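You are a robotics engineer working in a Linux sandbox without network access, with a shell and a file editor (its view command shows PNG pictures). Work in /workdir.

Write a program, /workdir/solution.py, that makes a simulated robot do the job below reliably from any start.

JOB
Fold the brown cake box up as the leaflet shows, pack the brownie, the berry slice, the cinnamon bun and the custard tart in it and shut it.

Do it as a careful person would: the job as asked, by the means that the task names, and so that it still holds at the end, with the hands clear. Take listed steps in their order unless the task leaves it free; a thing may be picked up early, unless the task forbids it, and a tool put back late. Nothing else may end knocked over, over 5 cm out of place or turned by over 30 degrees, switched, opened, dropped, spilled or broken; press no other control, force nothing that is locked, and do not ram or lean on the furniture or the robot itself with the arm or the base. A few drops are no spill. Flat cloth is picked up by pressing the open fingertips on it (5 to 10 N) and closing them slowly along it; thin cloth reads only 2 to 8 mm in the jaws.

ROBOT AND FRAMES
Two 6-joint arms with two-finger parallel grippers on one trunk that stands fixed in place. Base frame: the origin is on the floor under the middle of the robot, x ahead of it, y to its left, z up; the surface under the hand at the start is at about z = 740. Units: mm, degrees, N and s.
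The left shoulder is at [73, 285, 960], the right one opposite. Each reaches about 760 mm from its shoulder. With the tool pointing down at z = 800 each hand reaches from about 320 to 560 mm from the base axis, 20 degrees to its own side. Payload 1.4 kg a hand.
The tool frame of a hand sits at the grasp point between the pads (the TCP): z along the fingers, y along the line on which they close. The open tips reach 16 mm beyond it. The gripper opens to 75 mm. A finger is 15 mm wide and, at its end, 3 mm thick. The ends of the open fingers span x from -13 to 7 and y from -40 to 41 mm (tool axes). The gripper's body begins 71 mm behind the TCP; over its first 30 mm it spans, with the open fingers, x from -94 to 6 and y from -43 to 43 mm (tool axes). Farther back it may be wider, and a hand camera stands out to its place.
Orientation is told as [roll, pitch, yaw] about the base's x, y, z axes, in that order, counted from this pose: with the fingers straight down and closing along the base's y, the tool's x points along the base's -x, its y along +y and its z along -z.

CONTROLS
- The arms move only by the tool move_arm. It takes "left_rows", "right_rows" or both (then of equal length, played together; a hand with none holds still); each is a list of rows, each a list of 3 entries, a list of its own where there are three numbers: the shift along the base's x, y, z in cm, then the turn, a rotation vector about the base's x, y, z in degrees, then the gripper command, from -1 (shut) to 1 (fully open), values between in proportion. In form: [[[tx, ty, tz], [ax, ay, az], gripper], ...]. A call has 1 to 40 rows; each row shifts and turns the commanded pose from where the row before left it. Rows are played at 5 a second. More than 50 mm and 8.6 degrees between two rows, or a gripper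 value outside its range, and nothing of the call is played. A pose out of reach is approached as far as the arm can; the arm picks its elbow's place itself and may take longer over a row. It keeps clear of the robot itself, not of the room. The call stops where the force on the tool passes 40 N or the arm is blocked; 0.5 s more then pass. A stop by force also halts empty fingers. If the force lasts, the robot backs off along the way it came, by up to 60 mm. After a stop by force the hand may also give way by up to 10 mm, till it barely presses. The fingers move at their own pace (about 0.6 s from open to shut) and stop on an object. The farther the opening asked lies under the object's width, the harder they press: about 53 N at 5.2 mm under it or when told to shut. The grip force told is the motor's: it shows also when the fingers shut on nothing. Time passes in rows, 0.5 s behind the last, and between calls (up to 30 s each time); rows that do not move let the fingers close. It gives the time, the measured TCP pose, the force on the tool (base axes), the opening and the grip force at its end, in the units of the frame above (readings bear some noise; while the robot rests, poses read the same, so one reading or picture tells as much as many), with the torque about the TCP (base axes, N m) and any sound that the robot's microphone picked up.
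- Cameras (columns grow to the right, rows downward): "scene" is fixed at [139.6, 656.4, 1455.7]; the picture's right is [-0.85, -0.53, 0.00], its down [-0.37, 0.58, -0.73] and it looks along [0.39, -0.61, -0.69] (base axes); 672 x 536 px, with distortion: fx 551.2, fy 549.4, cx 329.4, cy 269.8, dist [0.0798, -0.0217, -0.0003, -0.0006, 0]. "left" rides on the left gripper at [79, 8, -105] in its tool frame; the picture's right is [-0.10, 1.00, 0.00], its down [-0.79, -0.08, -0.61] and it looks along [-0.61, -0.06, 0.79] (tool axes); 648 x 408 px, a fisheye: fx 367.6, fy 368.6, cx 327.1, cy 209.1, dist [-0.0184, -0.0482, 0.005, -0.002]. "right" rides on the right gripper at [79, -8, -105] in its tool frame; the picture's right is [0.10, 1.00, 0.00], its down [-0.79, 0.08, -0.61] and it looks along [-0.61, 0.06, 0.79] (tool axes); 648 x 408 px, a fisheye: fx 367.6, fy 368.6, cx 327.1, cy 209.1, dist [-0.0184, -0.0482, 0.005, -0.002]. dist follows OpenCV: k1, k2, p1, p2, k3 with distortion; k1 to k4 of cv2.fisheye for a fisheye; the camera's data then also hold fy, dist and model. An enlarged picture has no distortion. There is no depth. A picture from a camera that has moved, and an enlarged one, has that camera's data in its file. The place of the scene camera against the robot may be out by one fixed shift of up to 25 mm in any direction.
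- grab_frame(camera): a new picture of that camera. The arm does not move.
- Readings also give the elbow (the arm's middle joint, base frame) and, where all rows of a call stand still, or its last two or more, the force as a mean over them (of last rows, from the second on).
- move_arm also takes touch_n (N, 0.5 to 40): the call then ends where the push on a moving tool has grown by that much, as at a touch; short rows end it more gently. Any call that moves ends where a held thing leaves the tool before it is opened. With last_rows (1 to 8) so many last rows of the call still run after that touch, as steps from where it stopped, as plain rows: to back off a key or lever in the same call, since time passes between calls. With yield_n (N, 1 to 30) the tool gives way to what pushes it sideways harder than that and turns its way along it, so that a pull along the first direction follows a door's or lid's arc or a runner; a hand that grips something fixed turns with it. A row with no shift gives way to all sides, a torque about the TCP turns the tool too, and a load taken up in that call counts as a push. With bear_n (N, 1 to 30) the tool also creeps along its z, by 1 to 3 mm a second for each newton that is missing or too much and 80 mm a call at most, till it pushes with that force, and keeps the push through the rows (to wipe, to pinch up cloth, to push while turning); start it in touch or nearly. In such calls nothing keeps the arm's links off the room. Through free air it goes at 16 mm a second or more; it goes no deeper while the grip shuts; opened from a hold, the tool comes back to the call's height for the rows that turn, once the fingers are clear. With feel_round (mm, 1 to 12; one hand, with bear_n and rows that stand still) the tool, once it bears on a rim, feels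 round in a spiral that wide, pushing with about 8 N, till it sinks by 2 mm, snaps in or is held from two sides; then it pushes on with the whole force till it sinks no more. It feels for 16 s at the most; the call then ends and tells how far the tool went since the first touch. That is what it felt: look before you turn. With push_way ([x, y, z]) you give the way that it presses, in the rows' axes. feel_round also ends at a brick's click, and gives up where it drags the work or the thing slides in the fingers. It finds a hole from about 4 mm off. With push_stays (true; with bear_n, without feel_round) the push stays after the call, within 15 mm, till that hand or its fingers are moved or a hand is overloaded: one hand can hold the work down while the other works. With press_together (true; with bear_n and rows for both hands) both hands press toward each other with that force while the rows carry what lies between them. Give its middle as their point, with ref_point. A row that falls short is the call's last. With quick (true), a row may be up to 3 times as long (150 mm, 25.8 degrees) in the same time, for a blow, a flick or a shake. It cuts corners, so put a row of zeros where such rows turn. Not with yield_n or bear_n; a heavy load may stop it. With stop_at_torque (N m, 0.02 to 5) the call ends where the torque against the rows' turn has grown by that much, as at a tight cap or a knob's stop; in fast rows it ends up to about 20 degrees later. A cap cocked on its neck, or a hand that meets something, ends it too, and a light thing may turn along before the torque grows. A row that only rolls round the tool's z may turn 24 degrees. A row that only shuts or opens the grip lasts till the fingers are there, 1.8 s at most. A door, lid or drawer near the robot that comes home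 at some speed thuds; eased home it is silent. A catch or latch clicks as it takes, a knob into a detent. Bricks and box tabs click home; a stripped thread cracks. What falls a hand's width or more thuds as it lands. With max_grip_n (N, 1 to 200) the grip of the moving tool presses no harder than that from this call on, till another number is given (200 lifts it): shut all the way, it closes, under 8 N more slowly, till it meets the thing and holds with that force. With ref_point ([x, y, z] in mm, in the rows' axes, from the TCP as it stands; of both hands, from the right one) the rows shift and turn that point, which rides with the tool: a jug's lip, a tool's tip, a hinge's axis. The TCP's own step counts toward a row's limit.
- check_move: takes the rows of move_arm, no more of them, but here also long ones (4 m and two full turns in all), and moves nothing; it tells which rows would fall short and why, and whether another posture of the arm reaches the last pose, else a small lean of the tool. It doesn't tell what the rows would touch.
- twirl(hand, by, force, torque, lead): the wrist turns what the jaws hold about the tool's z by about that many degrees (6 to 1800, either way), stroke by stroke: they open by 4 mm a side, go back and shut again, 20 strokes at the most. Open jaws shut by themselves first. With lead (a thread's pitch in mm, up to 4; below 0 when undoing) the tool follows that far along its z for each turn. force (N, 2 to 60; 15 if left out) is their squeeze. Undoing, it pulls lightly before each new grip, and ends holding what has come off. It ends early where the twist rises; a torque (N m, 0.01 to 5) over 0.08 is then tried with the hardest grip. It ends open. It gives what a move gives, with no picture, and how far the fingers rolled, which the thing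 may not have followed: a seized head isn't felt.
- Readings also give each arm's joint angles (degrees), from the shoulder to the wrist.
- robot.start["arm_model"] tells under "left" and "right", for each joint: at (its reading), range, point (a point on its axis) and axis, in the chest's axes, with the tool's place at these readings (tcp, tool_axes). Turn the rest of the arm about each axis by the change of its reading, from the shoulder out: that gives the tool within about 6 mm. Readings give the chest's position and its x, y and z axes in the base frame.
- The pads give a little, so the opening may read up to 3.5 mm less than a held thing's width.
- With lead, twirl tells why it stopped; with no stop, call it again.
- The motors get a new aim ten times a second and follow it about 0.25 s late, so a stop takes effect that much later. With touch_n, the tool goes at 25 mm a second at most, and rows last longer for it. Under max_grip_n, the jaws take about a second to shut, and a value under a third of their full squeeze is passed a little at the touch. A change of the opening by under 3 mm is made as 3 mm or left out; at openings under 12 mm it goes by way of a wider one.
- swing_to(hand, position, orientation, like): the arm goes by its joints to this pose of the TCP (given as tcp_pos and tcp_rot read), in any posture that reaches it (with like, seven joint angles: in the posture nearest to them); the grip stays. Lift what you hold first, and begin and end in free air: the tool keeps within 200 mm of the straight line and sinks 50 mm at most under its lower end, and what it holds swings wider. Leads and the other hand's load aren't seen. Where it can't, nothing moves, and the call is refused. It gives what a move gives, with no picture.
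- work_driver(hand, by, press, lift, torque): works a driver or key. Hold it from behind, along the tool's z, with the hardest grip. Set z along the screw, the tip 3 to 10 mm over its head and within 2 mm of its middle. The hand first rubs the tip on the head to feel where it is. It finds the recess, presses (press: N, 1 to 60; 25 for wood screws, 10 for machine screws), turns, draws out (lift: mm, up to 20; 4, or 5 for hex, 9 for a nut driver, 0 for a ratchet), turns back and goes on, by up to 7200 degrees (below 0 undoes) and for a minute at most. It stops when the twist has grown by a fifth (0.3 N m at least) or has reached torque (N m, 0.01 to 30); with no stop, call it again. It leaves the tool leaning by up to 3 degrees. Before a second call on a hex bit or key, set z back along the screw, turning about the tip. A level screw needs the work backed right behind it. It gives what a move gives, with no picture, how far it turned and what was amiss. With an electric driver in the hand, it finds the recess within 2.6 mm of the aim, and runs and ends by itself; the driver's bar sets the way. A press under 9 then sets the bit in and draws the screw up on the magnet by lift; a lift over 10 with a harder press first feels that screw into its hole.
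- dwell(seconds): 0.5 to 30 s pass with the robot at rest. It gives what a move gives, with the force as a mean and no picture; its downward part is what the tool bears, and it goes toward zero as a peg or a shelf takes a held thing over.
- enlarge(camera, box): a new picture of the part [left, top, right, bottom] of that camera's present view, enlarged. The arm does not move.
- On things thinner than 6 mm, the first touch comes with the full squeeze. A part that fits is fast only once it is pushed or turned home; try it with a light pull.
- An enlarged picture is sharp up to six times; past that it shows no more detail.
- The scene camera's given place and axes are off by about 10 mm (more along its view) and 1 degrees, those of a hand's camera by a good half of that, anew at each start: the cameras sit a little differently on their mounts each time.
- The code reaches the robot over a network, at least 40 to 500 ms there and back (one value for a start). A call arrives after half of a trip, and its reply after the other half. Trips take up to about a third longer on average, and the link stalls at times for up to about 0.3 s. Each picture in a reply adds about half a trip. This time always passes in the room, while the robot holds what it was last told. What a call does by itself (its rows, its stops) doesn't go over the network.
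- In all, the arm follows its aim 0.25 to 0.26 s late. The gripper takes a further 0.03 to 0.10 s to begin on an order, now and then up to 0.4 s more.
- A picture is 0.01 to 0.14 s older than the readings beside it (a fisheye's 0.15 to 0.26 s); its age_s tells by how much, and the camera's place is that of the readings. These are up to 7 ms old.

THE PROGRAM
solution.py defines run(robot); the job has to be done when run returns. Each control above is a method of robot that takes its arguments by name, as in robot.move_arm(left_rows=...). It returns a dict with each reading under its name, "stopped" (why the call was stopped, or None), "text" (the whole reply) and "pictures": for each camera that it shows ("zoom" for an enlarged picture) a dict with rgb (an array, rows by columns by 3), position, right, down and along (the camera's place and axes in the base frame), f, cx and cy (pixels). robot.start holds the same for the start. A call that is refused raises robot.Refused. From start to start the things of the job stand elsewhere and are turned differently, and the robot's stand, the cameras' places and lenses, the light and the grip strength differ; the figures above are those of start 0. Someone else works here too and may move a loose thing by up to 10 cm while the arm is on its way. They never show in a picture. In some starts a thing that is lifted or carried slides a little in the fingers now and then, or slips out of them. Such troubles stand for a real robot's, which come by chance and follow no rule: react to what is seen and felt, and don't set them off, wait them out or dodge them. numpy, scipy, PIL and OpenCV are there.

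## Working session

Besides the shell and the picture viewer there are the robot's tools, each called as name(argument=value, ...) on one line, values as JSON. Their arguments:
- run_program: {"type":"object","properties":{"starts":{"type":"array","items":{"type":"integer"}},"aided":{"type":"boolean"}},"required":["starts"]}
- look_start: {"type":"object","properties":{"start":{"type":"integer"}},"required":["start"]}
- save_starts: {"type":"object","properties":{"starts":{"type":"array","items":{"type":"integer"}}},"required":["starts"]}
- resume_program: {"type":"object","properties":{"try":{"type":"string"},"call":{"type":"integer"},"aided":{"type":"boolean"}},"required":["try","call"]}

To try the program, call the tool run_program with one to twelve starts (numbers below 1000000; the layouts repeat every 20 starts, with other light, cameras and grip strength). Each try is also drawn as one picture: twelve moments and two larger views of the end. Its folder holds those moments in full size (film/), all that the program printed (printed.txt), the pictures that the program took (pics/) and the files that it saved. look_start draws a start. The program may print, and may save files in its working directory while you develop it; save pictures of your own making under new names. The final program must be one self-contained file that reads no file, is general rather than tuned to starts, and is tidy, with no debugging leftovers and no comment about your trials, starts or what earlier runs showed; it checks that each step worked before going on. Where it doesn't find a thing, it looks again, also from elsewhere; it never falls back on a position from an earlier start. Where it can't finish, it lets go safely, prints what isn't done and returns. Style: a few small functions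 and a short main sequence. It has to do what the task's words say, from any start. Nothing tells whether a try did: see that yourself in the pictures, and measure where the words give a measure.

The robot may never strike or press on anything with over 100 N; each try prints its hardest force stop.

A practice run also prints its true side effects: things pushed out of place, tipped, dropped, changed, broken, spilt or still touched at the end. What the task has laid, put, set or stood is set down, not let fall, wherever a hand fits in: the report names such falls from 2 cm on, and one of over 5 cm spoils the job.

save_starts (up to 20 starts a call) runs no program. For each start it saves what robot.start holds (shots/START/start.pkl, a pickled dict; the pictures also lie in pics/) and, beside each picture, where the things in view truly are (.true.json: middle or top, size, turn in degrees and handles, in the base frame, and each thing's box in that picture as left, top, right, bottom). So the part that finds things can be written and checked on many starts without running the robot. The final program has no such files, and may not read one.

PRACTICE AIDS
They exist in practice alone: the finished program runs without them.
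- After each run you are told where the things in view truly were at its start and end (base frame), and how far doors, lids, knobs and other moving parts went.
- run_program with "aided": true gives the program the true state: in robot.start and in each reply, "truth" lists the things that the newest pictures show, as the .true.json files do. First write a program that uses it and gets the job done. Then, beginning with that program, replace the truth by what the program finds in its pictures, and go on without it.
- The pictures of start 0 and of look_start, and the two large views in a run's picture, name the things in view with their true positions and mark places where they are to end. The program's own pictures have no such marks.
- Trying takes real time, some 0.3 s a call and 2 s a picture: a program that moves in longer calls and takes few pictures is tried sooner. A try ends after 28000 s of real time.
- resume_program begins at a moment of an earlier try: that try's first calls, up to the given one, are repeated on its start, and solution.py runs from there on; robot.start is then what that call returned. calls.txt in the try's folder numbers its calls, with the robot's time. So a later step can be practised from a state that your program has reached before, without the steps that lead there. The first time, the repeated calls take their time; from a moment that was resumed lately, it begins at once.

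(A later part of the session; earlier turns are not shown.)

run_program(starts=[61,67,68,69,70,72,42,51], aided=true)

```text
start 61: the program ran to its end; ended at 1477 s after 608 calls; force stops 0; side effects: none; picture: runs/086_start61/film.png
truly, at the start (base frame, mm): brown cake box middle [342.0, 42.0, 741.0], turned 4.0 degrees; brownie middle [450.0, -200.0, 759.0], turned 31.0 degrees; brown cake box inside top [342.0, 44.0, 743.0], turned 4.0 degrees; berry slice middle [529.0, -158.0, 759.0], turned 25.0 degrees; cinnamon bun middle [495.0, -283.0, 761.0], turned 48.0 degrees; custard tart middle [572.0, -240.0, 759.0], turned 28.0 degrees; brown cake box left side middle [230.0, 34.0, 741.0], turned to -0.0 degrees (shut 90.0, open 0.0); brown cake box inner wall middle [355.0, -132.0, 741.0], turned to 0.0 degrees (shut 90.0, open 0.0); brown cake box left back ear middle [222.0, 151.0, 741.0], turned to 0.0 degrees (shut 90.0, open 0.0); brown cake box back wall middle [334.0, 159.0, 741.0], turned to -0.0 degrees (shut 90.0, open 0.0); brown cake box left front ear middle [239.0, -83.0, 741.0], turned to -0.0 degrees (shut 90.0, open 0.0); brown cake box wall top middle [353.0, -104.0, 741.0], turned to -0.0 degrees (shut 90.0, open 0.0); brown cake box front wall middle [351.0, -75.0, 741.0], turned to -0.0 degrees (shut 90.0, open 0.0); brown cake box right side middle [454.0, 50.0, 741.0], turned to 0.0 degrees (shut 90.0, open 0.0); serving slate middle [512.0, -220.0, 744.0], turned 28.0 degrees; brown cake box right back ear middle [445.0, 167.0, 741.0], turned to 0.0 degrees (shut 90.0, open 0.0)
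truly, at the end (base frame, mm): brown cake box left back ear middle [309.0, 214.0, 767.0], turned to 89.5 degrees (shut 90.0, open 0.0); brown cake box back wall middle [367.0, 222.0, 767.0], turned to 87.7 degrees (shut 90.0, open 0.0); brown cake box left lid wing middle [293.0, 129.0, 769.0], turned to 96.8 degrees (shut 90.0, open 0.0); brown cake box lid middle [373.0, 137.0, 789.0], turned to 94.5 degrees (shut 90.0, open 0.0); brown cake box left side middle [287.0, 124.0, 767.0], turned to 89.7 degrees (shut 90.0, open 0.0); brown cake box right side middle [460.0, 136.0, 767.0], turned to 89.6 degrees (shut 90.0, open 0.0); brown cake box wall top middle [379.0, 42.0, 793.0], turned to 83.0 degrees (shut 90.0, open 0.0); brown cake box inner wall middle [379.0, 46.0, 768.0], turned to 96.1 degrees (shut 90.0, open 0.0); brown cake box front wall middle [379.0, 38.0, 767.0], turned to 89.5 degrees (shut 90.0, open 0.0)
truly, parts that move: brown cake box left side turns from 90 (shut) to 0 (open) degrees: -0 at the start, -0 to 133 on the way, 89.7 at the end; brown cake box inner wall turns from 90 (shut) to 0 (open) degrees: 0 at the start, 0 to 108.7 on the way, 96.1 at the end; brown cake box left back ear turns from 90 (shut) to 0 (open) degrees: 0 at the start, 0 to 165.6 on the way, 89.5 at the end; brown cake box back wall turns from 90 (shut) to 0 (open) degrees: -0 at the start, -1.5 to 90.6 on the way, 87.7 at the end; brown cake box left front ear turns from 90 (shut) to 0 (open) degrees: -0 at the start, -0 to 163.7 on the way, 89.6 at the end; brown cake box wall top turns from 90 (shut) to 0 (open) degrees: -0 at the start, -0 to 98.2 on the way, 83 at the end; brown cake box front wall turns from 90 (shut) to 0 (open) degrees: -0 at the start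, -0 to 90.7 on the way, 89.5 at the end; brown cake box right side turns from 90 (shut) to 0 (open) degrees: 0 at the start, 0 to 148.9 on the way, 89.6 at the end
a 0s b 396s c 615s d 724s e 808s f 997s g 1196s h 1477s | 0 retries

start 67: the program ran to its end; ended at 1478 s after 675 calls; force stops 1, the hardest at 44 N; side effects: none; picture: runs/086_start67/film.png
truly, at the start (base frame, mm): brown cake box middle [458.0, 45.0, 741.0], turned -2.0 degrees; brownie middle [534.0, -316.0, 759.0], turned -176.0 degrees; brown cake box inside top [458.0, 47.0, 743.0], turned -2.0 degrees; berry slice middle [445.0, -317.0, 759.0], turned 178.0 degrees; cinnamon bun middle [533.0, -222.0, 761.0], turned -159.0 degrees; custard tart middle [445.0, -224.0, 759.0], turned -179.0 degrees; brown cake box left side middle [346.0, 49.0, 741.0], turned to 0.0 degrees (shut 90.0, open 0.0); brown cake box left front ear middle [343.0, -69.0, 741.0], turned to -0.0 degrees (shut 90.0, open 0.0); brown cake box left back ear middle [350.0, 165.0, 741.0], turned to 0.0 degrees (shut 90.0, open 0.0); brown cake box front wall middle [455.0, -72.0, 741.0], turned to -0.0 degrees (shut 90.0, open 0.0); brown cake box wall top middle [454.0, -101.0, 741.0], turned to -0.0 degrees (shut 90.0, open 0.0); brown cake box back wall middle [462.0, 163.0, 741.0], turned to -0.0 degrees (shut 90.0, open 0.0); brown cake box inner wall middle [453.0, -129.0, 741.0], turned to 0.0 degrees (shut 90.0, open 0.0); brown cake box left lid wing middle [363.0, 281.0, 741.0], turned to 0.0 degrees (shut 90.0, open 0.0); brown cake box right side middle [570.0, 42.0, 741.0], turned to 0.0 degrees (shut 90.0, open 0.0); brown cake box lid middle [465.0, 275.0, 741.0], turned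 to 0.0 degrees (shut 90.0, open 0.0)
truly, at the end (base frame, mm): brown cake box middle [382.0, 91.0, 741.0], turned -27.0 degrees; brownie middle [534.0, -316.0, 759.0], turned -176.0 degrees; brown cake box inside top [382.0, 93.0, 743.0], turned -27.0 degrees; berry slice middle [430.0, 107.0, 754.0], turned -116.0 degrees; custard tart middle [367.0, 136.0, 754.0], turned -70.0 degrees; brown cake box right side middle [459.0, 52.0, 767.0], turned to 89.1 degrees (shut 90.0, open 0.0); brown cake box right back ear middle [473.0, 144.0, 767.0], turned to 89.9 degrees (shut 90.0, open 0.0); brown cake box back wall middle [434.0, 195.0, 748.0], turned to 15.5 degrees (shut 90.0, open 0.0); brown cake box left back ear middle [370.0, 199.0, 767.0], turned to 84.7 degrees (shut 90.0, open 0.0); brown cake box wall top middle [342.0, 12.0, 793.0], turned to 84.8 degrees (shut 90.0, open 0.0); brown cake box inner wall middle [344.0, 16.0, 768.0], turned to 94.4 degrees (shut 90.0, open 0.0); brown cake box front wall middle [340.0, 9.0, 767.0], turned to 89.5 degrees (shut 90.0, open 0.0); brown cake box left side middle [304.0, 130.0, 767.0], turned to 89.0 degrees (shut 90.0, open 0.0); brown cake box right lid wing middle [529.0, 209.0, 842.0], turned to 97.5 degrees (shut 90.0, open 0.0); brown cake box lid middle [465.0, 258.0, 829.0], turned to 42.9 degrees (shut 90.0, open 0.0); brown cake box left lid wing middle [387.0, 280.0, 842.0], turned to 96.6 degrees (shut 90.0, open 0.0)
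truly, parts that move: brown cake box left side turns from 90 (shut) to 0 (open) degrees: 0 at the start, 0 to 132.6 on the way, 89 at the end; brown cake box left front ear turns from 90 (shut) to 0 (open) degrees: -0 at the start, -0 to 164.3 on the way, 89.6 at the end; brown cake box left back ear turns from 90 (shut) to 0 (open) degrees: 0 at the start, 0 to 161.2 on the way, 84.7 at the end; brown cake box front wall turns from 90 (shut) to 0 (open) degrees: -0 at the start, -0 to 90.7 on the way, 89.5 at the end; brown cake box wall top turns from 90 (shut) to 0 (open) degrees: -0 at the start, -0 to 98.3 on the way, 84.8 at the end; brown cake box back wall turns from 90 (shut) to 0 (open) degrees: -0 at the start, -1 to 88.2 on the way, 15.5 at the end; brown cake box inner wall turns from 90 (shut) to 0 (open) degrees: 0 at the start, 0 to 108.7 on the way, 94.4 at the end; brown cake box left lid wing turns from 90 (shut) to 0 (open) degrees: 0 at the start, 0 to 172 on the way, 96.6 at the end
a 0s b 497s c 682s d 794s e 878s f 1062s | 11 retries CRASH Trouble('could not pack the cakes') [('pack_cakes', 1728)] T[382 91 741 -27.0 ]

start 68: the program ran to its end; ended at 1288 s after 559 calls; force stops 0; side effects: none; picture: runs/086_start68/film.png
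truly, at the start (base frame, mm): brown cake box middle [421.0, 246.0, 741.0], turned -10.0 degrees; brownie middle [485.0, -137.0, 759.0], turned -7.0 degrees; brown cake box inside top [421.0, 247.0, 743.0], turned -10.0 degrees; berry slice middle [573.0, -152.0, 759.0], turned -13.0 degrees; cinnamon bun middle [469.0, -230.0, 761.0], turned 10.0 degrees; custard tart middle [556.0, -244.0, 759.0], turned -10.0 degrees; brown cake box left front ear middle [290.0, 150.0, 741.0], turned to -0.0 degrees (shut 90.0, open 0.0); brown cake box inner wall middle [389.0, 74.0, 741.0], turned to 0.0 degrees (shut 90.0, open 0.0); brown cake box wall top middle [394.0, 102.0, 741.0], turned to -0.0 degrees (shut 90.0, open 0.0); brown cake box front wall middle [400.0, 130.0, 741.0], turned to -0.0 degrees (shut 90.0, open 0.0); brown cake box left side middle [311.0, 266.0, 741.0], turned to 0.0 degrees (shut 90.0, open 0.0); brown cake box right front ear middle [510.0, 110.0, 741.0], turned to -0.0 degrees (shut 90.0, open 0.0); brown cake box right side middle [531.0, 225.0, 741.0], turned to 0.0 degrees (shut 90.0, open 0.0); brown cake box left back ear middle [332.0, 381.0, 741.0], turned to 0.0 degrees (shut 90.0, open 0.0); brown cake box back wall middle [442.0, 361.0, 741.0], turned to -0.0 degrees (shut 90.0, open 0.0); brown cake box right back ear middle [552.0, 340.0, 741.0], turned to 0.0 degrees (shut 90.0, open 0.0)
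truly, at the end (base frame, mm): brown cake box middle [372.0, 105.0, 741.0], turned -27.0 degrees; brown cake box inside top [373.0, 107.0, 743.0], turned -27.0 degrees; brown cake box lid middle [375.0, 111.0, 789.0], turned to 94.5 degrees (shut 90.0, open 0.0); brown cake box left lid wing middle [303.0, 145.0, 769.0], turned to 96.4 degrees (shut 90.0, open 0.0); brown cake box back wall middle [414.0, 188.0, 767.0], turned to 87.7 degrees (shut 90.0, open 0.0); brown cake box left side middle [295.0, 144.0, 767.0], turned to 89.6 degrees (shut 90.0, open 0.0); brown cake box wall top middle [332.0, 26.0, 793.0], turned to 83.1 degrees (shut 90.0, open 0.0); brown cake box left front ear middle [281.0, 52.0, 767.0], turned to 89.6 degrees (shut 90.0, open 0.0); brown cake box lid flap middle [336.0, 34.0, 765.0], turned to 85.3 degrees (shut 90.0, open 0.0); brown cake box inner wall middle [334.0, 30.0, 768.0], turned to 96.1 degrees (shut 90.0, open 0.0); brown cake box right side middle [449.0, 66.0, 767.0], turned to 89.6 degrees (shut 90.0, open 0.0); brown cake box front wall middle [331.0, 23.0, 767.0], turned to 89.5 degrees (shut 90.0, open 0.0)
truly, parts that move: brown cake box left front ear turns from 90 (shut) to 0 (open) degrees: -0 at the start, -0 to 163.2 on the way, 89.6 at the end; brown cake box inner wall turns from 90 (shut) to 0 (open) degrees: 0 at the start, 0 to 109.7 on the way, 96.1 at the end; brown cake box wall top turns from 90 (shut) to 0 (open) degrees: -0 at the start, -0 to 98.2 on the way, 83.1 at the end; brown cake box front wall turns from 90 (shut) to 0 (open) degrees: -0 at the start, -0.1 to 90.6 on the way, 89.5 at the end; brown cake box left side turns from 90 (shut) to 0 (open) degrees: 0 at the start, -0.2 to 130.5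 on the way, 89.6 at the end; brown cake box right front ear turns from 90 (shut) to 0 (open) degrees: -0 at the start, -24.1 to 163.8 on the way, 89.6 at the end; brown cake box right side turns from 90 (shut) to 0 (open) degrees: 0 at the start, 0 to 148.9 on the way, 89.6 at the end; brown cake box left back ear turns from 90 (shut) to 0 (open) degrees: 0 at the start, 0 to 166 on the way, 89.5 at the end
a 0s b 466s c 635s d 738s e 817s f 994s g 1193s h 1287s | 1 retries

start 69: the program ran to its end; ended at 1216 s after 611 calls; force stops 0; side effects: none; picture: runs/086_start69/film.png
truly, at the start (base frame, mm): brown cake box middle [364.0, 199.0, 741.0], turned 18.0 degrees; brownie middle [397.0, -235.0, 759.0], turned -59.0 degrees; brown cake box inside top [363.0, 201.0, 743.0], turned 18.0 degrees; berry slice middle [439.0, -313.0, 759.0], turned -65.0 degrees; cinnamon bun middle [314.0, -279.0, 761.0], turned -42.0 degrees; custard tart middle [356.0, -356.0, 759.0], turned -62.0 degrees; serving slate middle [377.0, -296.0, 744.0], turned -62.0 degrees; brown cake box left front ear middle [294.0, 53.0, 741.0], turned to -0.0 degrees (shut 90.0, open 0.0); brown cake box left side middle [257.0, 164.0, 741.0], turned to 0.0 degrees (shut 90.0, open 0.0); brown cake box front wall middle [400.0, 88.0, 741.0], turned to -0.0 degrees (shut 90.0, open 0.0); brown cake box wall top middle [409.0, 61.0, 741.0], turned to -0.0 degrees (shut 90.0, open 0.0); brown cake box inner wall middle [418.0, 34.0, 741.0], turned to 0.0 degrees (shut 90.0, open 0.0); brown cake box left back ear middle [221.0, 275.0, 741.0], turned to 0.0 degrees (shut 90.0, open 0.0); brown cake box right front ear middle [507.0, 123.0, 741.0], turned to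 -0.0 degrees (shut 90.0, open 0.0); brown cake box back wall middle [327.0, 311.0, 741.0], turned to -0.0 degrees (shut 90.0, open 0.0); brown cake box right side middle [470.0, 234.0, 741.0], turned to 0.0 degrees (shut 90.0, open 0.0)
truly, at the end (base frame, mm): brown cake box left lid wing middle [336.0, 116.0, 769.0], turned to 96.3 degrees (shut 90.0, open 0.0); brown cake box left side middle [328.0, 115.0, 767.0], turned to 90.0 degrees (shut 90.0, open 0.0); brown cake box lid middle [409.0, 82.0, 789.0], turned to 94.5 degrees (shut 90.0, open 0.0); brown cake box wall top middle [366.0, -3.0, 793.0], turned to 84.2 degrees (shut 90.0, open 0.0); brown cake box back wall middle [447.0, 159.0, 767.0], turned to 87.7 degrees (shut 90.0, open 0.0); brown cake box inner wall middle [368.0, 0.0, 768.0], turned to 95.0 degrees (shut 90.0, open 0.0); brown cake box lid flap middle [370.0, 4.0, 765.0], turned to 85.3 degrees (shut 90.0, open 0.0); brown cake box front wall middle [365.0, -6.0, 767.0], turned to 89.5 degrees (shut 90.0, open 0.0); brown cake box right side middle [483.0, 38.0, 767.0], turned to 89.6 degrees (shut 90.0, open 0.0); serving slate middle [377.0, -296.0, 744.0], turned -62.0 degrees; leaflet middle [713.0, 174.0, 873.0], turned -90.0 degrees
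truly, parts that move: brown cake box left front ear turns from 90 (shut) to 0 (open) degrees: -0 at the start, -0 to 163.2 on the way, 89.6 at the end; brown cake box left side turns from 90 (shut) to 0 (open) degrees: 0 at the start, 0 to 130.9 on the way, 90 at the end; brown cake box front wall turns from 90 (shut) to 0 (open) degrees: -0 at the start, -0 to 90.7 on the way, 89.5 at the end; brown cake box wall top turns from 90 (shut) to 0 (open) degrees: -0 at the start, -0.1 to 98.1 on the way, 84.2 at the end; brown cake box inner wall turns from 90 (shut) to 0 (open) degrees: 0 at the start, 0 to 108.2 on the way, 95 at the end; brown cake box left back ear turns from 90 (shut) to 0 (open) degrees: 0 at the start, 0 to 165.5 on the way, 89.5 at the end; brown cake box right front ear turns from 90 (shut) to 0 (open) degrees: -0 at the start, -25.7 to 163.1 on the way, 89.6 at the end; brown cake box back wall turns from 90 (shut) to 0 (open) degrees: -0 at the start, -1.4 to 90.5 on the way, 87.7 at the end
a 0s b 394s c 623s d 710s e 783s f 954s g 1142s h 1215s | 0 retries

start 70: the program ran to its end; ended at 1389 s after 646 calls; force stops 2, the hardest at 50 N; side effects: none; picture: runs/086_start70/film.png
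truly, at the start (base frame, mm): brown cake box middle [368.0, 164.0, 741.0], turned 2.0 degrees; brownie middle [612.0, -214.0, 759.0], turned -116.0 degrees; brown cake box inside top [368.0, 166.0, 743.0], turned 2.0 degrees; berry slice middle [570.0, -293.0, 759.0], turned -122.0 degrees; cinnamon bun middle [529.0, -170.0, 761.0], turned -99.0 degrees; custard tart middle [488.0, -248.0, 759.0], turned -119.0 degrees; brown cake box left front ear middle [260.0, 43.0, 741.0], turned to -0.0 degrees (shut 90.0, open 0.0); brown cake box left side middle [256.0, 160.0, 741.0], turned to 0.0 degrees (shut 90.0, open 0.0); brown cake box front wall middle [372.0, 47.0, 741.0], turned to -0.0 degrees (shut 90.0, open 0.0); brown cake box wall top middle [373.0, 18.0, 741.0], turned to -0.0 degrees (shut 90.0, open 0.0); brown cake box inner wall middle [374.0, -10.0, 741.0], turned to -0.0 degrees (shut 90.0, open 0.0); brown cake box left back ear middle [252.0, 277.0, 741.0], turned to 0.0 degrees (shut 90.0, open 0.0); brown cake box right front ear middle [484.0, 51.0, 741.0], turned to -0.0 degrees (shut 90.0, open 0.0); brown cake box back wall middle [364.0, 282.0, 741.0], turned to -0.0 degrees (shut 90.0, open 0.0); brown cake box right side middle [480.0, 168.0, 741.0], turned to 0.0 degrees (shut 90.0, open 0.0); brown cake box right back ear middle [476.0, 285.0, 741.0], turned to 0.0 degrees (shut 90.0, open 0.0)
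truly, at the end (base frame, mm): brown cake box left lid wing middle [336.0, 137.0, 769.0], turned to 96.5 degrees (shut 90.0, open 0.0); brown cake box left side middle [328.0, 136.0, 767.0], turned to 90.1 degrees (shut 90.0, open 0.0); brown cake box back wall middle [448.0, 174.0, 767.0], turned to 87.7 degrees (shut 90.0, open 0.0); brown cake box lid middle [406.0, 100.0, 789.0], turned to 94.5 degrees (shut 90.0, open 0.0); brown cake box wall top middle [359.0, 17.0, 793.0], turned to 84.6 degrees (shut 90.0, open 0.0); brown cake box inner wall middle [361.0, 20.0, 768.0], turned to 94.5 degrees (shut 90.0, open 0.0); brown cake box front wall middle [357.0, 14.0, 767.0], turned to 89.5 degrees (shut 90.0, open 0.0); brown cake box right side middle [478.0, 51.0, 767.0], turned to 89.6 degrees (shut 90.0, open 0.0)
truly, parts that move: brown cake box left front ear turns from 90 (shut) to 0 (open) degrees: -0 at the start, -0 to 163 on the way, 89.6 at the end; brown cake box left side turns from 90 (shut) to 0 (open) degrees: 0 at the start, 0 to 131.8 on the way, 90.1 at the end; brown cake box front wall turns from 90 (shut) to 0 (open) degrees: -0 at the start, -0 to 90.7 on the way, 89.5 at the end; brown cake box wall top turns from 90 (shut) to 0 (open) degrees: -0 at the start, -0 to 97.9 on the way, 84.6 at the end; brown cake box inner wall turns from 90 (shut) to 0 (open) degrees: -0 at the start, -0 to 108.5 on the way, 94.5 at the end; brown cake box left back ear turns from 90 (shut) to 0 (open) degrees: 0 at the start, 0 to 166 on the way, 89.5 at the end; brown cake box right front ear turns from 90 (shut) to 0 (open) degrees: -0 at the start, -26.5 to 160.5 on the way, 89.6 at the end; brown cake box back wall turns from 90 (shut) to 0 (open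) degrees: -0 at the start, -2 to 90.5 on the way, 87.7 at the end
a 0s b 424s c 647s d 742s e 815s f 1022s g 1225s h 1389s | 3 retries

start 72: the program ran to its end; ended at 1401 s after 684 calls; force stops 0; side effects: none; picture: runs/086_start72/film.png
truly, at the start (base frame, mm): brown cake box middle [398.0, 190.0, 741.0], turned -8.0 degrees; brownie middle [411.0, -222.0, 759.0], turned 86.0 degrees; brown cake box inside top [398.0, 192.0, 743.0], turned -8.0 degrees; berry slice middle [421.0, -134.0, 759.0], turned 80.0 degrees; cinnamon bun middle [505.0, -232.0, 761.0], turned 103.0 degrees; custard tart middle [513.0, -145.0, 759.0], turned 83.0 degrees; brown cake box left front ear middle [270.0, 90.0, 741.0], turned to -0.0 degrees (shut 90.0, open 0.0); brown cake box front wall middle [381.0, 74.0, 741.0], turned to -0.0 degrees (shut 90.0, open 0.0); brown cake box wall top middle [377.0, 45.0, 741.0], turned to -0.0 degrees (shut 90.0, open 0.0); brown cake box inner wall middle [373.0, 17.0, 741.0], turned to 0.0 degrees (shut 90.0, open 0.0); brown cake box left side middle [287.0, 206.0, 741.0], turned to 0.0 degrees (shut 90.0, open 0.0); brown cake box right front ear middle [492.0, 57.0, 741.0], turned to -0.0 degrees (shut 90.0, open 0.0); brown cake box right side middle [509.0, 174.0, 741.0], turned to 0.0 degrees (shut 90.0, open 0.0); brown cake box left back ear middle [305.0, 322.0, 741.0], turned to 0.0 degrees (shut 90.0, open 0.0); brown cake box back wall middle [415.0, 306.0, 741.0], turned to -0.0 degrees (shut 90.0, open 0.0); brown cake box right back ear middle [526.0, 289.0, 741.0], turned to 0.0 degrees (shut 90.0, open 0.0)
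truly, at the end (base frame, mm): brown cake box left back ear middle [416.0, 192.0, 767.0], turned to 89.5 degrees (shut 90.0, open 0.0); brown cake box left lid wing middle [360.0, 126.0, 769.0], turned to 96.0 degrees (shut 90.0, open 0.0); brown cake box left side middle [352.0, 125.0, 767.0], turned to 89.9 degrees (shut 90.0, open 0.0); brown cake box back wall middle [470.0, 171.0, 767.0], turned to 87.7 degrees (shut 90.0, open 0.0); brown cake box lid middle [433.0, 93.0, 789.0], turned to 94.5 degrees (shut 90.0, open 0.0); brown cake box wall top middle [392.0, 7.0, 793.0], turned to 86.3 degrees (shut 90.0, open 0.0); brown cake box inner wall middle [393.0, 11.0, 768.0], turned to 92.9 degrees (shut 90.0, open 0.0); brown cake box front wall middle [390.0, 4.0, 767.0], turned to 89.5 degrees (shut 90.0, open 0.0); brown cake box right side middle [508.0, 50.0, 767.0], turned to 89.6 degrees (shut 90.0, open 0.0)
truly, parts that move: brown cake box left front ear turns from 90 (shut) to 0 (open) degrees: -0 at the start, -0 to 167.2 on the way, 89.6 at the end; brown cake box front wall turns from 90 (shut) to 0 (open) degrees: -0 at the start, -0 to 90.7 on the way, 89.5 at the end; brown cake box wall top turns from 90 (shut) to 0 (open) degrees: -0 at the start, -0 to 98.4 on the way, 86.3 at the end; brown cake box inner wall turns from 90 (shut) to 0 (open) degrees: 0 at the start, 0 to 108.6 on the way, 92.9 at the end; brown cake box left side turns from 90 (shut) to 0 (open) degrees: 0 at the start, 0 to 129.7 on the way, 89.9 at the end; brown cake box right front ear turns from 90 (shut) to 0 (open) degrees: -0 at the start, -23.7 to 161.1 on the way, 89.6 at the end; brown cake box right side turns from 90 (shut) to 0 (open) degrees: 0 at the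 start, 0 to 148.7 on the way, 89.6 at the end; brown cake box left back ear turns from 90 (shut) to 0 (open) degrees: 0 at the start, 0 to 165.3 on the way, 89.5 at the end
a 0s b 564s c 794s d 888s e 964s f 1138s g 1332s h 1400s | 0 retries

start 42: the program ran to its end; ended at 1362 s after 662 calls; force stops 0; side effects: none; picture: runs/086_start42/film.png
truly, at the start (base frame, mm): brown cake box middle [469.0, 113.0, 741.0], turned 15.0 degrees; brownie middle [667.0, -244.0, 759.0], turned 168.0 degrees; brown cake box inside top [469.0, 115.0, 743.0], turned 15.0 degrees; berry slice middle [581.0, -223.0, 759.0], turned 162.0 degrees; cinnamon bun middle [690.0, -153.0, 761.0], turned -175.0 degrees; custard tart middle [604.0, -133.0, 759.0], turned 165.0 degrees; brown cake box left front ear middle [392.0, -30.0, 741.0], turned to -0.0 degrees (shut 90.0, open 0.0); brown cake box left side middle [361.0, 84.0, 741.0], turned to 0.0 degrees (shut 90.0, open 0.0); brown cake box inner wall middle [515.0, -55.0, 741.0], turned to 0.0 degrees (shut 90.0, open 0.0); brown cake box left back ear middle [331.0, 196.0, 741.0], turned to 0.0 degrees (shut 90.0, open 0.0); brown cake box wall top middle [508.0, -28.0, 741.0], turned to -0.0 degrees (shut 90.0, open 0.0); brown cake box front wall middle [500.0, 0.0, 741.0], turned to -0.0 degrees (shut 90.0, open 0.0); brown cake box back wall middle [439.0, 226.0, 741.0], turned to -0.0 degrees (shut 90.0, open 0.0); serving slate middle [635.0, -188.0, 744.0], turned 165.0 degrees; brown cake box left lid wing middle [310.0, 311.0, 741.0], turned to 0.0 degrees (shut 90.0, open 0.0); brown cake box right front ear middle [608.0, 29.0, 741.0], turned to -0.0 degrees (shut 90.0, open 0.0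)
truly, at the end (base frame, mm): brown cake box left back ear middle [398.0, 191.0, 767.0], turned to 89.5 degrees (shut 90.0, open 0.0); brown cake box back wall middle [450.0, 164.0, 767.0], turned to 87.7 degrees (shut 90.0, open 0.0); brown cake box left lid wing middle [335.0, 132.0, 769.0], turned to 96.2 degrees (shut 90.0, open 0.0); brown cake box lid middle [404.0, 92.0, 789.0], turned to 94.5 degrees (shut 90.0, open 0.0); brown cake box left side middle [327.0, 132.0, 767.0], turned to 89.8 degrees (shut 90.0, open 0.0); brown cake box right side middle [474.0, 39.0, 767.0], turned to 89.6 degrees (shut 90.0, open 0.0); brown cake box wall top middle [353.0, 11.0, 793.0], turned to 84.8 degrees (shut 90.0, open 0.0); brown cake box inner wall middle [355.0, 14.0, 768.0], turned to 94.4 degrees (shut 90.0, open 0.0); brown cake box front wall middle [351.0, 8.0, 767.0], turned to 89.5 degrees (shut 90.0, open 0.0); leaflet middle [799.0, 206.0, 873.0], turned -73.0 degrees
truly, parts that move: brown cake box left front ear turns from 90 (shut) to 0 (open) degrees: -0 at the start, -2.1 to 163 on the way, 89.6 at the end; brown cake box left side turns from 90 (shut) to 0 (open) degrees: 0 at the start, 0 to 135.5 on the way, 89.8 at the end; brown cake box inner wall turns from 90 (shut) to 0 (open) degrees: 0 at the start, 0 to 109.2 on the way, 94.4 at the end; brown cake box left back ear turns from 90 (shut) to 0 (open) degrees: 0 at the start, -2.1 to 165.9 on the way, 89.5 at the end; brown cake box wall top turns from 90 (shut) to 0 (open) degrees: -0 at the start, -0 to 98.1 on the way, 84.8 at the end; brown cake box front wall turns from 90 (shut) to 0 (open) degrees: -0 at the start, -0 to 90.6 on the way, 89.5 at the end; brown cake box back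 wall turns from 90 (shut) to 0 (open) degrees: -0 at the start, -2.1 to 90.5 on the way, 87.7 at the end; brown cake box left lid wing turns from 90 (shut) to 0 (open) degrees: 0 at the start, 0 to 172 on the way, 96.2 at the end
a 0s b 411s c 590s d 681s e 753s f 936s g 1201s h 1362s | 6 retries

start 51: the program ran to its end; ended at 1253 s after 499 calls; force stops 0; side effects: cake box front is still touched; cake box inner is still touched; picture: runs/086_start51/film.png
truly, at the start (base frame, mm): brown cake box middle [282.0, 141.0, 741.0], turned -10.0 degrees; brownie middle [297.0, -278.0, 759.0], turned 138.0 degrees; brown cake box inside top [282.0, 143.0, 743.0], turned -10.0 degrees; berry slice middle [234.0, -215.0, 759.0], turned 132.0 degrees; cinnamon bun middle [363.0, -211.0, 761.0], turned 155.0 degrees; custard tart middle [300.0, -150.0, 759.0], turned 135.0 degrees; serving slate middle [298.0, -213.0, 744.0], turned 135.0 degrees; brown cake box front wall middle [261.0, 25.0, 741.0], turned to -0.0 degrees (shut 90.0, open 0.0); brown cake box right front ear middle [372.0, 6.0, 741.0], turned to -0.0 degrees (shut 90.0, open 0.0); brown cake box right side middle [392.0, 121.0, 741.0], turned to 0.0 degrees (shut 90.0, open 0.0); brown cake box wall top middle [256.0, -3.0, 741.0], turned to -0.0 degrees (shut 90.0, open 0.0); brown cake box inner wall middle [251.0, -31.0, 741.0], turned to 0.0 degrees (shut 90.0, open 0.0); brown cake box left front ear middle [151.0, 45.0, 741.0], turned to -0.0 degrees (shut 90.0, open 0.0); brown cake box left side middle [171.0, 161.0, 741.0], turned to 0.0 degrees (shut 90.0, open 0.0); brown cake box back wall middle [302.0, 256.0, 741.0], turned to -0.0 degrees (shut 90.0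, open 0.0); brown cake box right back ear middle [413.0, 236.0, 741.0], turned to 0.0 degrees (shut 90.0, open 0.0)
truly, at the end (base frame, mm): brown cake box middle [398.0, 109.0, 744.0], turned -21.0 degrees; brownie middle [297.0, -278.0, 759.0], turned 138.0 degrees; brown cake box inside top [399.0, 111.0, 746.0], turned -21.0 degrees; berry slice middle [234.0, -215.0, 759.0], turned 132.0 degrees; cinnamon bun middle [363.0, -211.0, 761.0], turned 155.0 degrees; custard tart middle [300.0, -150.0, 759.0], turned 135.0 degrees; brown cake box left front ear middle [313.0, 47.0, 767.0], turned to 89.6 degrees (shut 90.0, open 0.0); brown cake box inner wall middle [367.0, 29.0, 768.0], turned to 93.7 degrees (shut 90.0, open 0.0); brown cake box front wall middle [365.0, 23.0, 767.0], turned to 89.5 degrees (shut 90.0, open 0.0); brown cake box wall top middle [366.0, 25.0, 793.0], turned to 86.8 degrees (shut 90.0, open 0.0); brown cake box left side middle [318.0, 140.0, 770.0], turned to 89.8 degrees (shut 90.0, open 0.0); brown cake box right side middle [479.0, 77.0, 770.0], turned to 89.3 degrees (shut 90.0, open 0.0); brown cake box left back ear middle [377.0, 214.0, 773.0], turned to 85.5 degrees (shut 90.0, open 0.0); brown cake box right back ear middle [485.0, 169.0, 773.0], turned to 90.4 degrees (shut 90.0, open 0.0); brown cake box back wall middle [441.0, 217.0, 754.0], turned to 14.8 degrees (shut 90.0, open 0.0); serving slate middle [298.0, -213.0, 744.0], turned 135.0 degrees
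truly, parts that move: brown cake box front wall turns from 90 (shut) to 0 (open) degrees: -0 at the start, -0 to 90.6 on the way, 89.5 at the end; brown cake box right front ear turns from 90 (shut) to 0 (open) degrees: -0 at the start, -25.3 to 161.3 on the way, 89.6 at the end; brown cake box right side turns from 90 (shut) to 0 (open) degrees: 0 at the start, 0 to 149.3 on the way, 89.3 at the end; brown cake box wall top turns from 90 (shut) to 0 (open) degrees: -0 at the start, -0 to 98.2 on the way, 86.8 at the end; brown cake box inner wall turns from 90 (shut) to 0 (open) degrees: 0 at the start, 0 to 109.2 on the way, 93.7 at the end; brown cake box left front ear turns from 90 (shut) to 0 (open) degrees: -0 at the start, -0.1 to 161.8 on the way, 89.6 at the end; brown cake box left side turns from 90 (shut) to 0 (open) degrees: 0 at the start, 0 to 134.1 on the way, 89.8 at the end; brown cake box back wall turns from 90 (shut) to 0 (open) degrees: -0 at the start, -2 to 85.5 on the way, 14.8 at the end
a 0s b 612s c 796s d 913s e 998s f 1241s | 0 retries CRASH Trouble('the right hand ran into something') [('pack_cakes', 1717), ('shift_box', 1488), ('take_box', 1472), ('slide', 1120), ('follow', 810)] T[398 109 744 -21.0 tilt2 back=15]
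```

```bash
cd /workdir; ls runs | tail -12; wc -l d3/*.py; cat runs/086_start67/trace.txt | cut -c1-260 | tail -90
```

```text
085_start51
085_start54
085_start57
085_start59
086_start42
086_start51
086_start61
086_start67
086_start68
086_start69
086_start70
086_start72
   100 d3/arm.py
   144 d3/belief.py
   113 d3/blank.py
   181 d3/cakes.py
    92 d3/carry.py
    90 d3/close.py
   250 d3/core.py
   112 d3/dbg.py
    15 d3/e1.py
    19 d3/e2.py
    40 d3/e3.py
    91 d3/eye.py
    76 d3/flaps.py
   100 d3/front.py
   110 d3/geo.py
   110 d3/lid.py
    22 d3/main.py
    49 d3/off.py
   138 d3/rig.py
    50 d3/shut.py
    84 d3/sides.py
   139 d3/survey.py
  2125 total
     
  room 27 (0, -1, 20)
  bite 41: 73 88 99 110 117 119 123 127
     side-=70/70 
  bite 70: 95 108 120 126 133
     side-=74/74 
== mark b call 215 497s T[386 192 742 0.0 side-=74 side+=87 ear++=-17 ear+-=-17]
  room 32 (166, 12, 0, -20, -1)
  rolled 161 w2.3 [  2.   6. -23.]
     ear-+=85/85 
  rolled 164 w2.0 [  1.  -3. -20.]
     ear--=88/87 
  room 37 (166, 12, 0, 0, 1)
  rolled 163 w2.0 [  2.   0. -13.]
     ear++=84/86 
  rolled 162 w2.0 [ 2. -1. -8.]
     ear++=87/90 
  place room 24 [395. 215.  -8.]
  room 61 (0, 1, 25, -1)
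     
  room 23 (166, 12, 0, 0, 1)
  rolled 164 w2.0 [  0.  -1. -11.]
     ear+-=89/86 
== mark c call 279 682s T[404 215 742 -9.0 ear--=87 ear-+=85 ear++=90 ear+-=86]
  place room 32 [370. 170.   5.]
  room 30 (0, -1, -35, 1)
     front=16/16 
  room 28 (50, 25, 1) (15, -1, 15)
  67/6/5 90/6/5 91/24/12 91/62/12 91/85/10 90/98/16 90/98/42 90/98/58
  closed w9.0 90 79 101 89 89.1
  ! 781 ['heard: click, click']
     front=90/90 rim=82/80 inner=98/99 side-=89/89 side+=89/89 
== mark d call 340 794s T[380 170 742 5.0 side-=89 ear--=90 front=90 rim=80 inner=99 ear+-=90]
  room 14 (30, 0, -1)
  place room 12 [390. 130.   5.]
  room 44 (0, 1, 20)
  lifted -1 102
     lid=40/42 
  lifted 88 29
     back=36/88 lid=54/47 
== mark e call 372 878s T[389 118 741 4.0 back=88 lid=47]
  place room 11 [450. 170.   0.]
  room 11 (135, 12, -15, 0, 1)
  rolled 127 w3.1 [-2. -1.  1.]
     back=31/38 lid=49/49 tuck=1/-9 wing-=63/63 
  room 50 (-25, 1)
  squeezed 172 w5.5
     back=28/38 tuck=-0/-6 wing-=95/97 
  place room 14 [375. 140.  30.]
  room 39 (135, 12, 0, 0, -1)
  rolled 134 w2.0 [-3. -0. -0.]
     tuck=-5/-9 wing+=69/70 
  room 45 (0, -1)
  squeezed 172 w4.7
     tuck=-8/-6 wing+=97/98 
  place room 13 [400. 170.   0.]
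  room 38 (38, 40, -1)
  rolled 116 w2.0 [ 0. -1. -3.]
     back=19/30 lid=42/43 tuck=56/60 
== mark f call 437 1062s T[403 173 741 0.0 rim=86 back=30 inner=95 wing-=97 lid=43 tuck=60 wing+=98]
  place room 13 [370.  80. -25.]
Another try to pack a cake: a cake is not found.
  ! 1110 ['right hand out of reach: row 9 (row 9: joint 4 at its end (1 is at the shoulder); short by 8.0 mm and 0.0 degrees)']
  room 24 (25, 180)
  custard tart off [-0.   1.1] (25, 180)
  grip [ 201. -257.   19.] w45.6/3 F [ 0. -1. -3.] T[381 90 741 -27.0 back=15]
  put [-35.  40.  14.] w45.2/2 F [ 1.  3. -2.] T[382 91 741 -27.0 ]
Another try to pack a cake: a cake is not found.
  ! 1196 ['right hand out of reach: row 9 (row 9: joint 4 at its end (1 is at the shoulder); short by 15.0 mm and 0.0 degrees)']
Another try to pack a cake: a cake is not found.
  ! 1226 ['right hand out of reach: row 9 (row 9: joint 4 at its end (1 is at the shoulder); short by 14.0 mm and 0.0 degrees)']
Another try to pack a cake: a cake is not found.
  ! 1256 ['right hand out of reach: row 9 (row 9: joint 4 at its end (1 is at the shoulder); short by 15.0 mm and 0.0 degrees)']
Another try to pack a cake: a cake is not found.
  ! 1286 ['right hand out of reach: row 9 (row 9: joint 4 at its end (1 is at the shoulder); short by 14.0 mm and 0.0 degrees)']
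Another try to pack a cake: a cake is not found.
  ! 1316 ['right hand out of reach: row 9 (row 9: joint 4 at its end (1 is at the shoulder); short by 15.0 mm and 0.0 degrees)']
Another try to pack a cake: a cake is not found.
  ! 1346 ['right hand out of reach: row 9 (row 9: joint 4 at its end (1 is at the shoulder); short by 16.0 mm and 0.0 degrees)']
Another try to pack a cake: a cake is not found.
  ! 1376 ['right hand out of reach: row 8 (row 8: joint 4 at its end (1 is at the shoulder); short by 6.0 mm and 0.0 degrees)']
Another try to pack a cake: a cake is not found.
  ! 1406 ['right hand out of reach: row 9 (row 9: joint 4 at its end (1 is at the shoulder); short by 14.0 mm and 0.0 degrees)']
Another try to pack a cake: a cake is not found.
  ! 1436 ['right hand out of reach: row 8 (row 8: joint 4 at its end (1 is at the shoulder); short by 5.0 mm and 0.0 degrees)']
  room 39 (25, 270)
  berry slice off [ 4.5 -1.5] (25, 270)
  grip [ 245. -340.   19.] w50.7/2 F [-1. -1. -1.] T[382 91 741 -27.0 ]
  put [35. 39. 14.] w50.3/2 F [-0.  3. -3.] T[382 91 741 -27.0 ]
CRASH Trouble('could not pack the cakes') [('pack_cakes', 1728)] T[382 91 741 -27.0 ]
```

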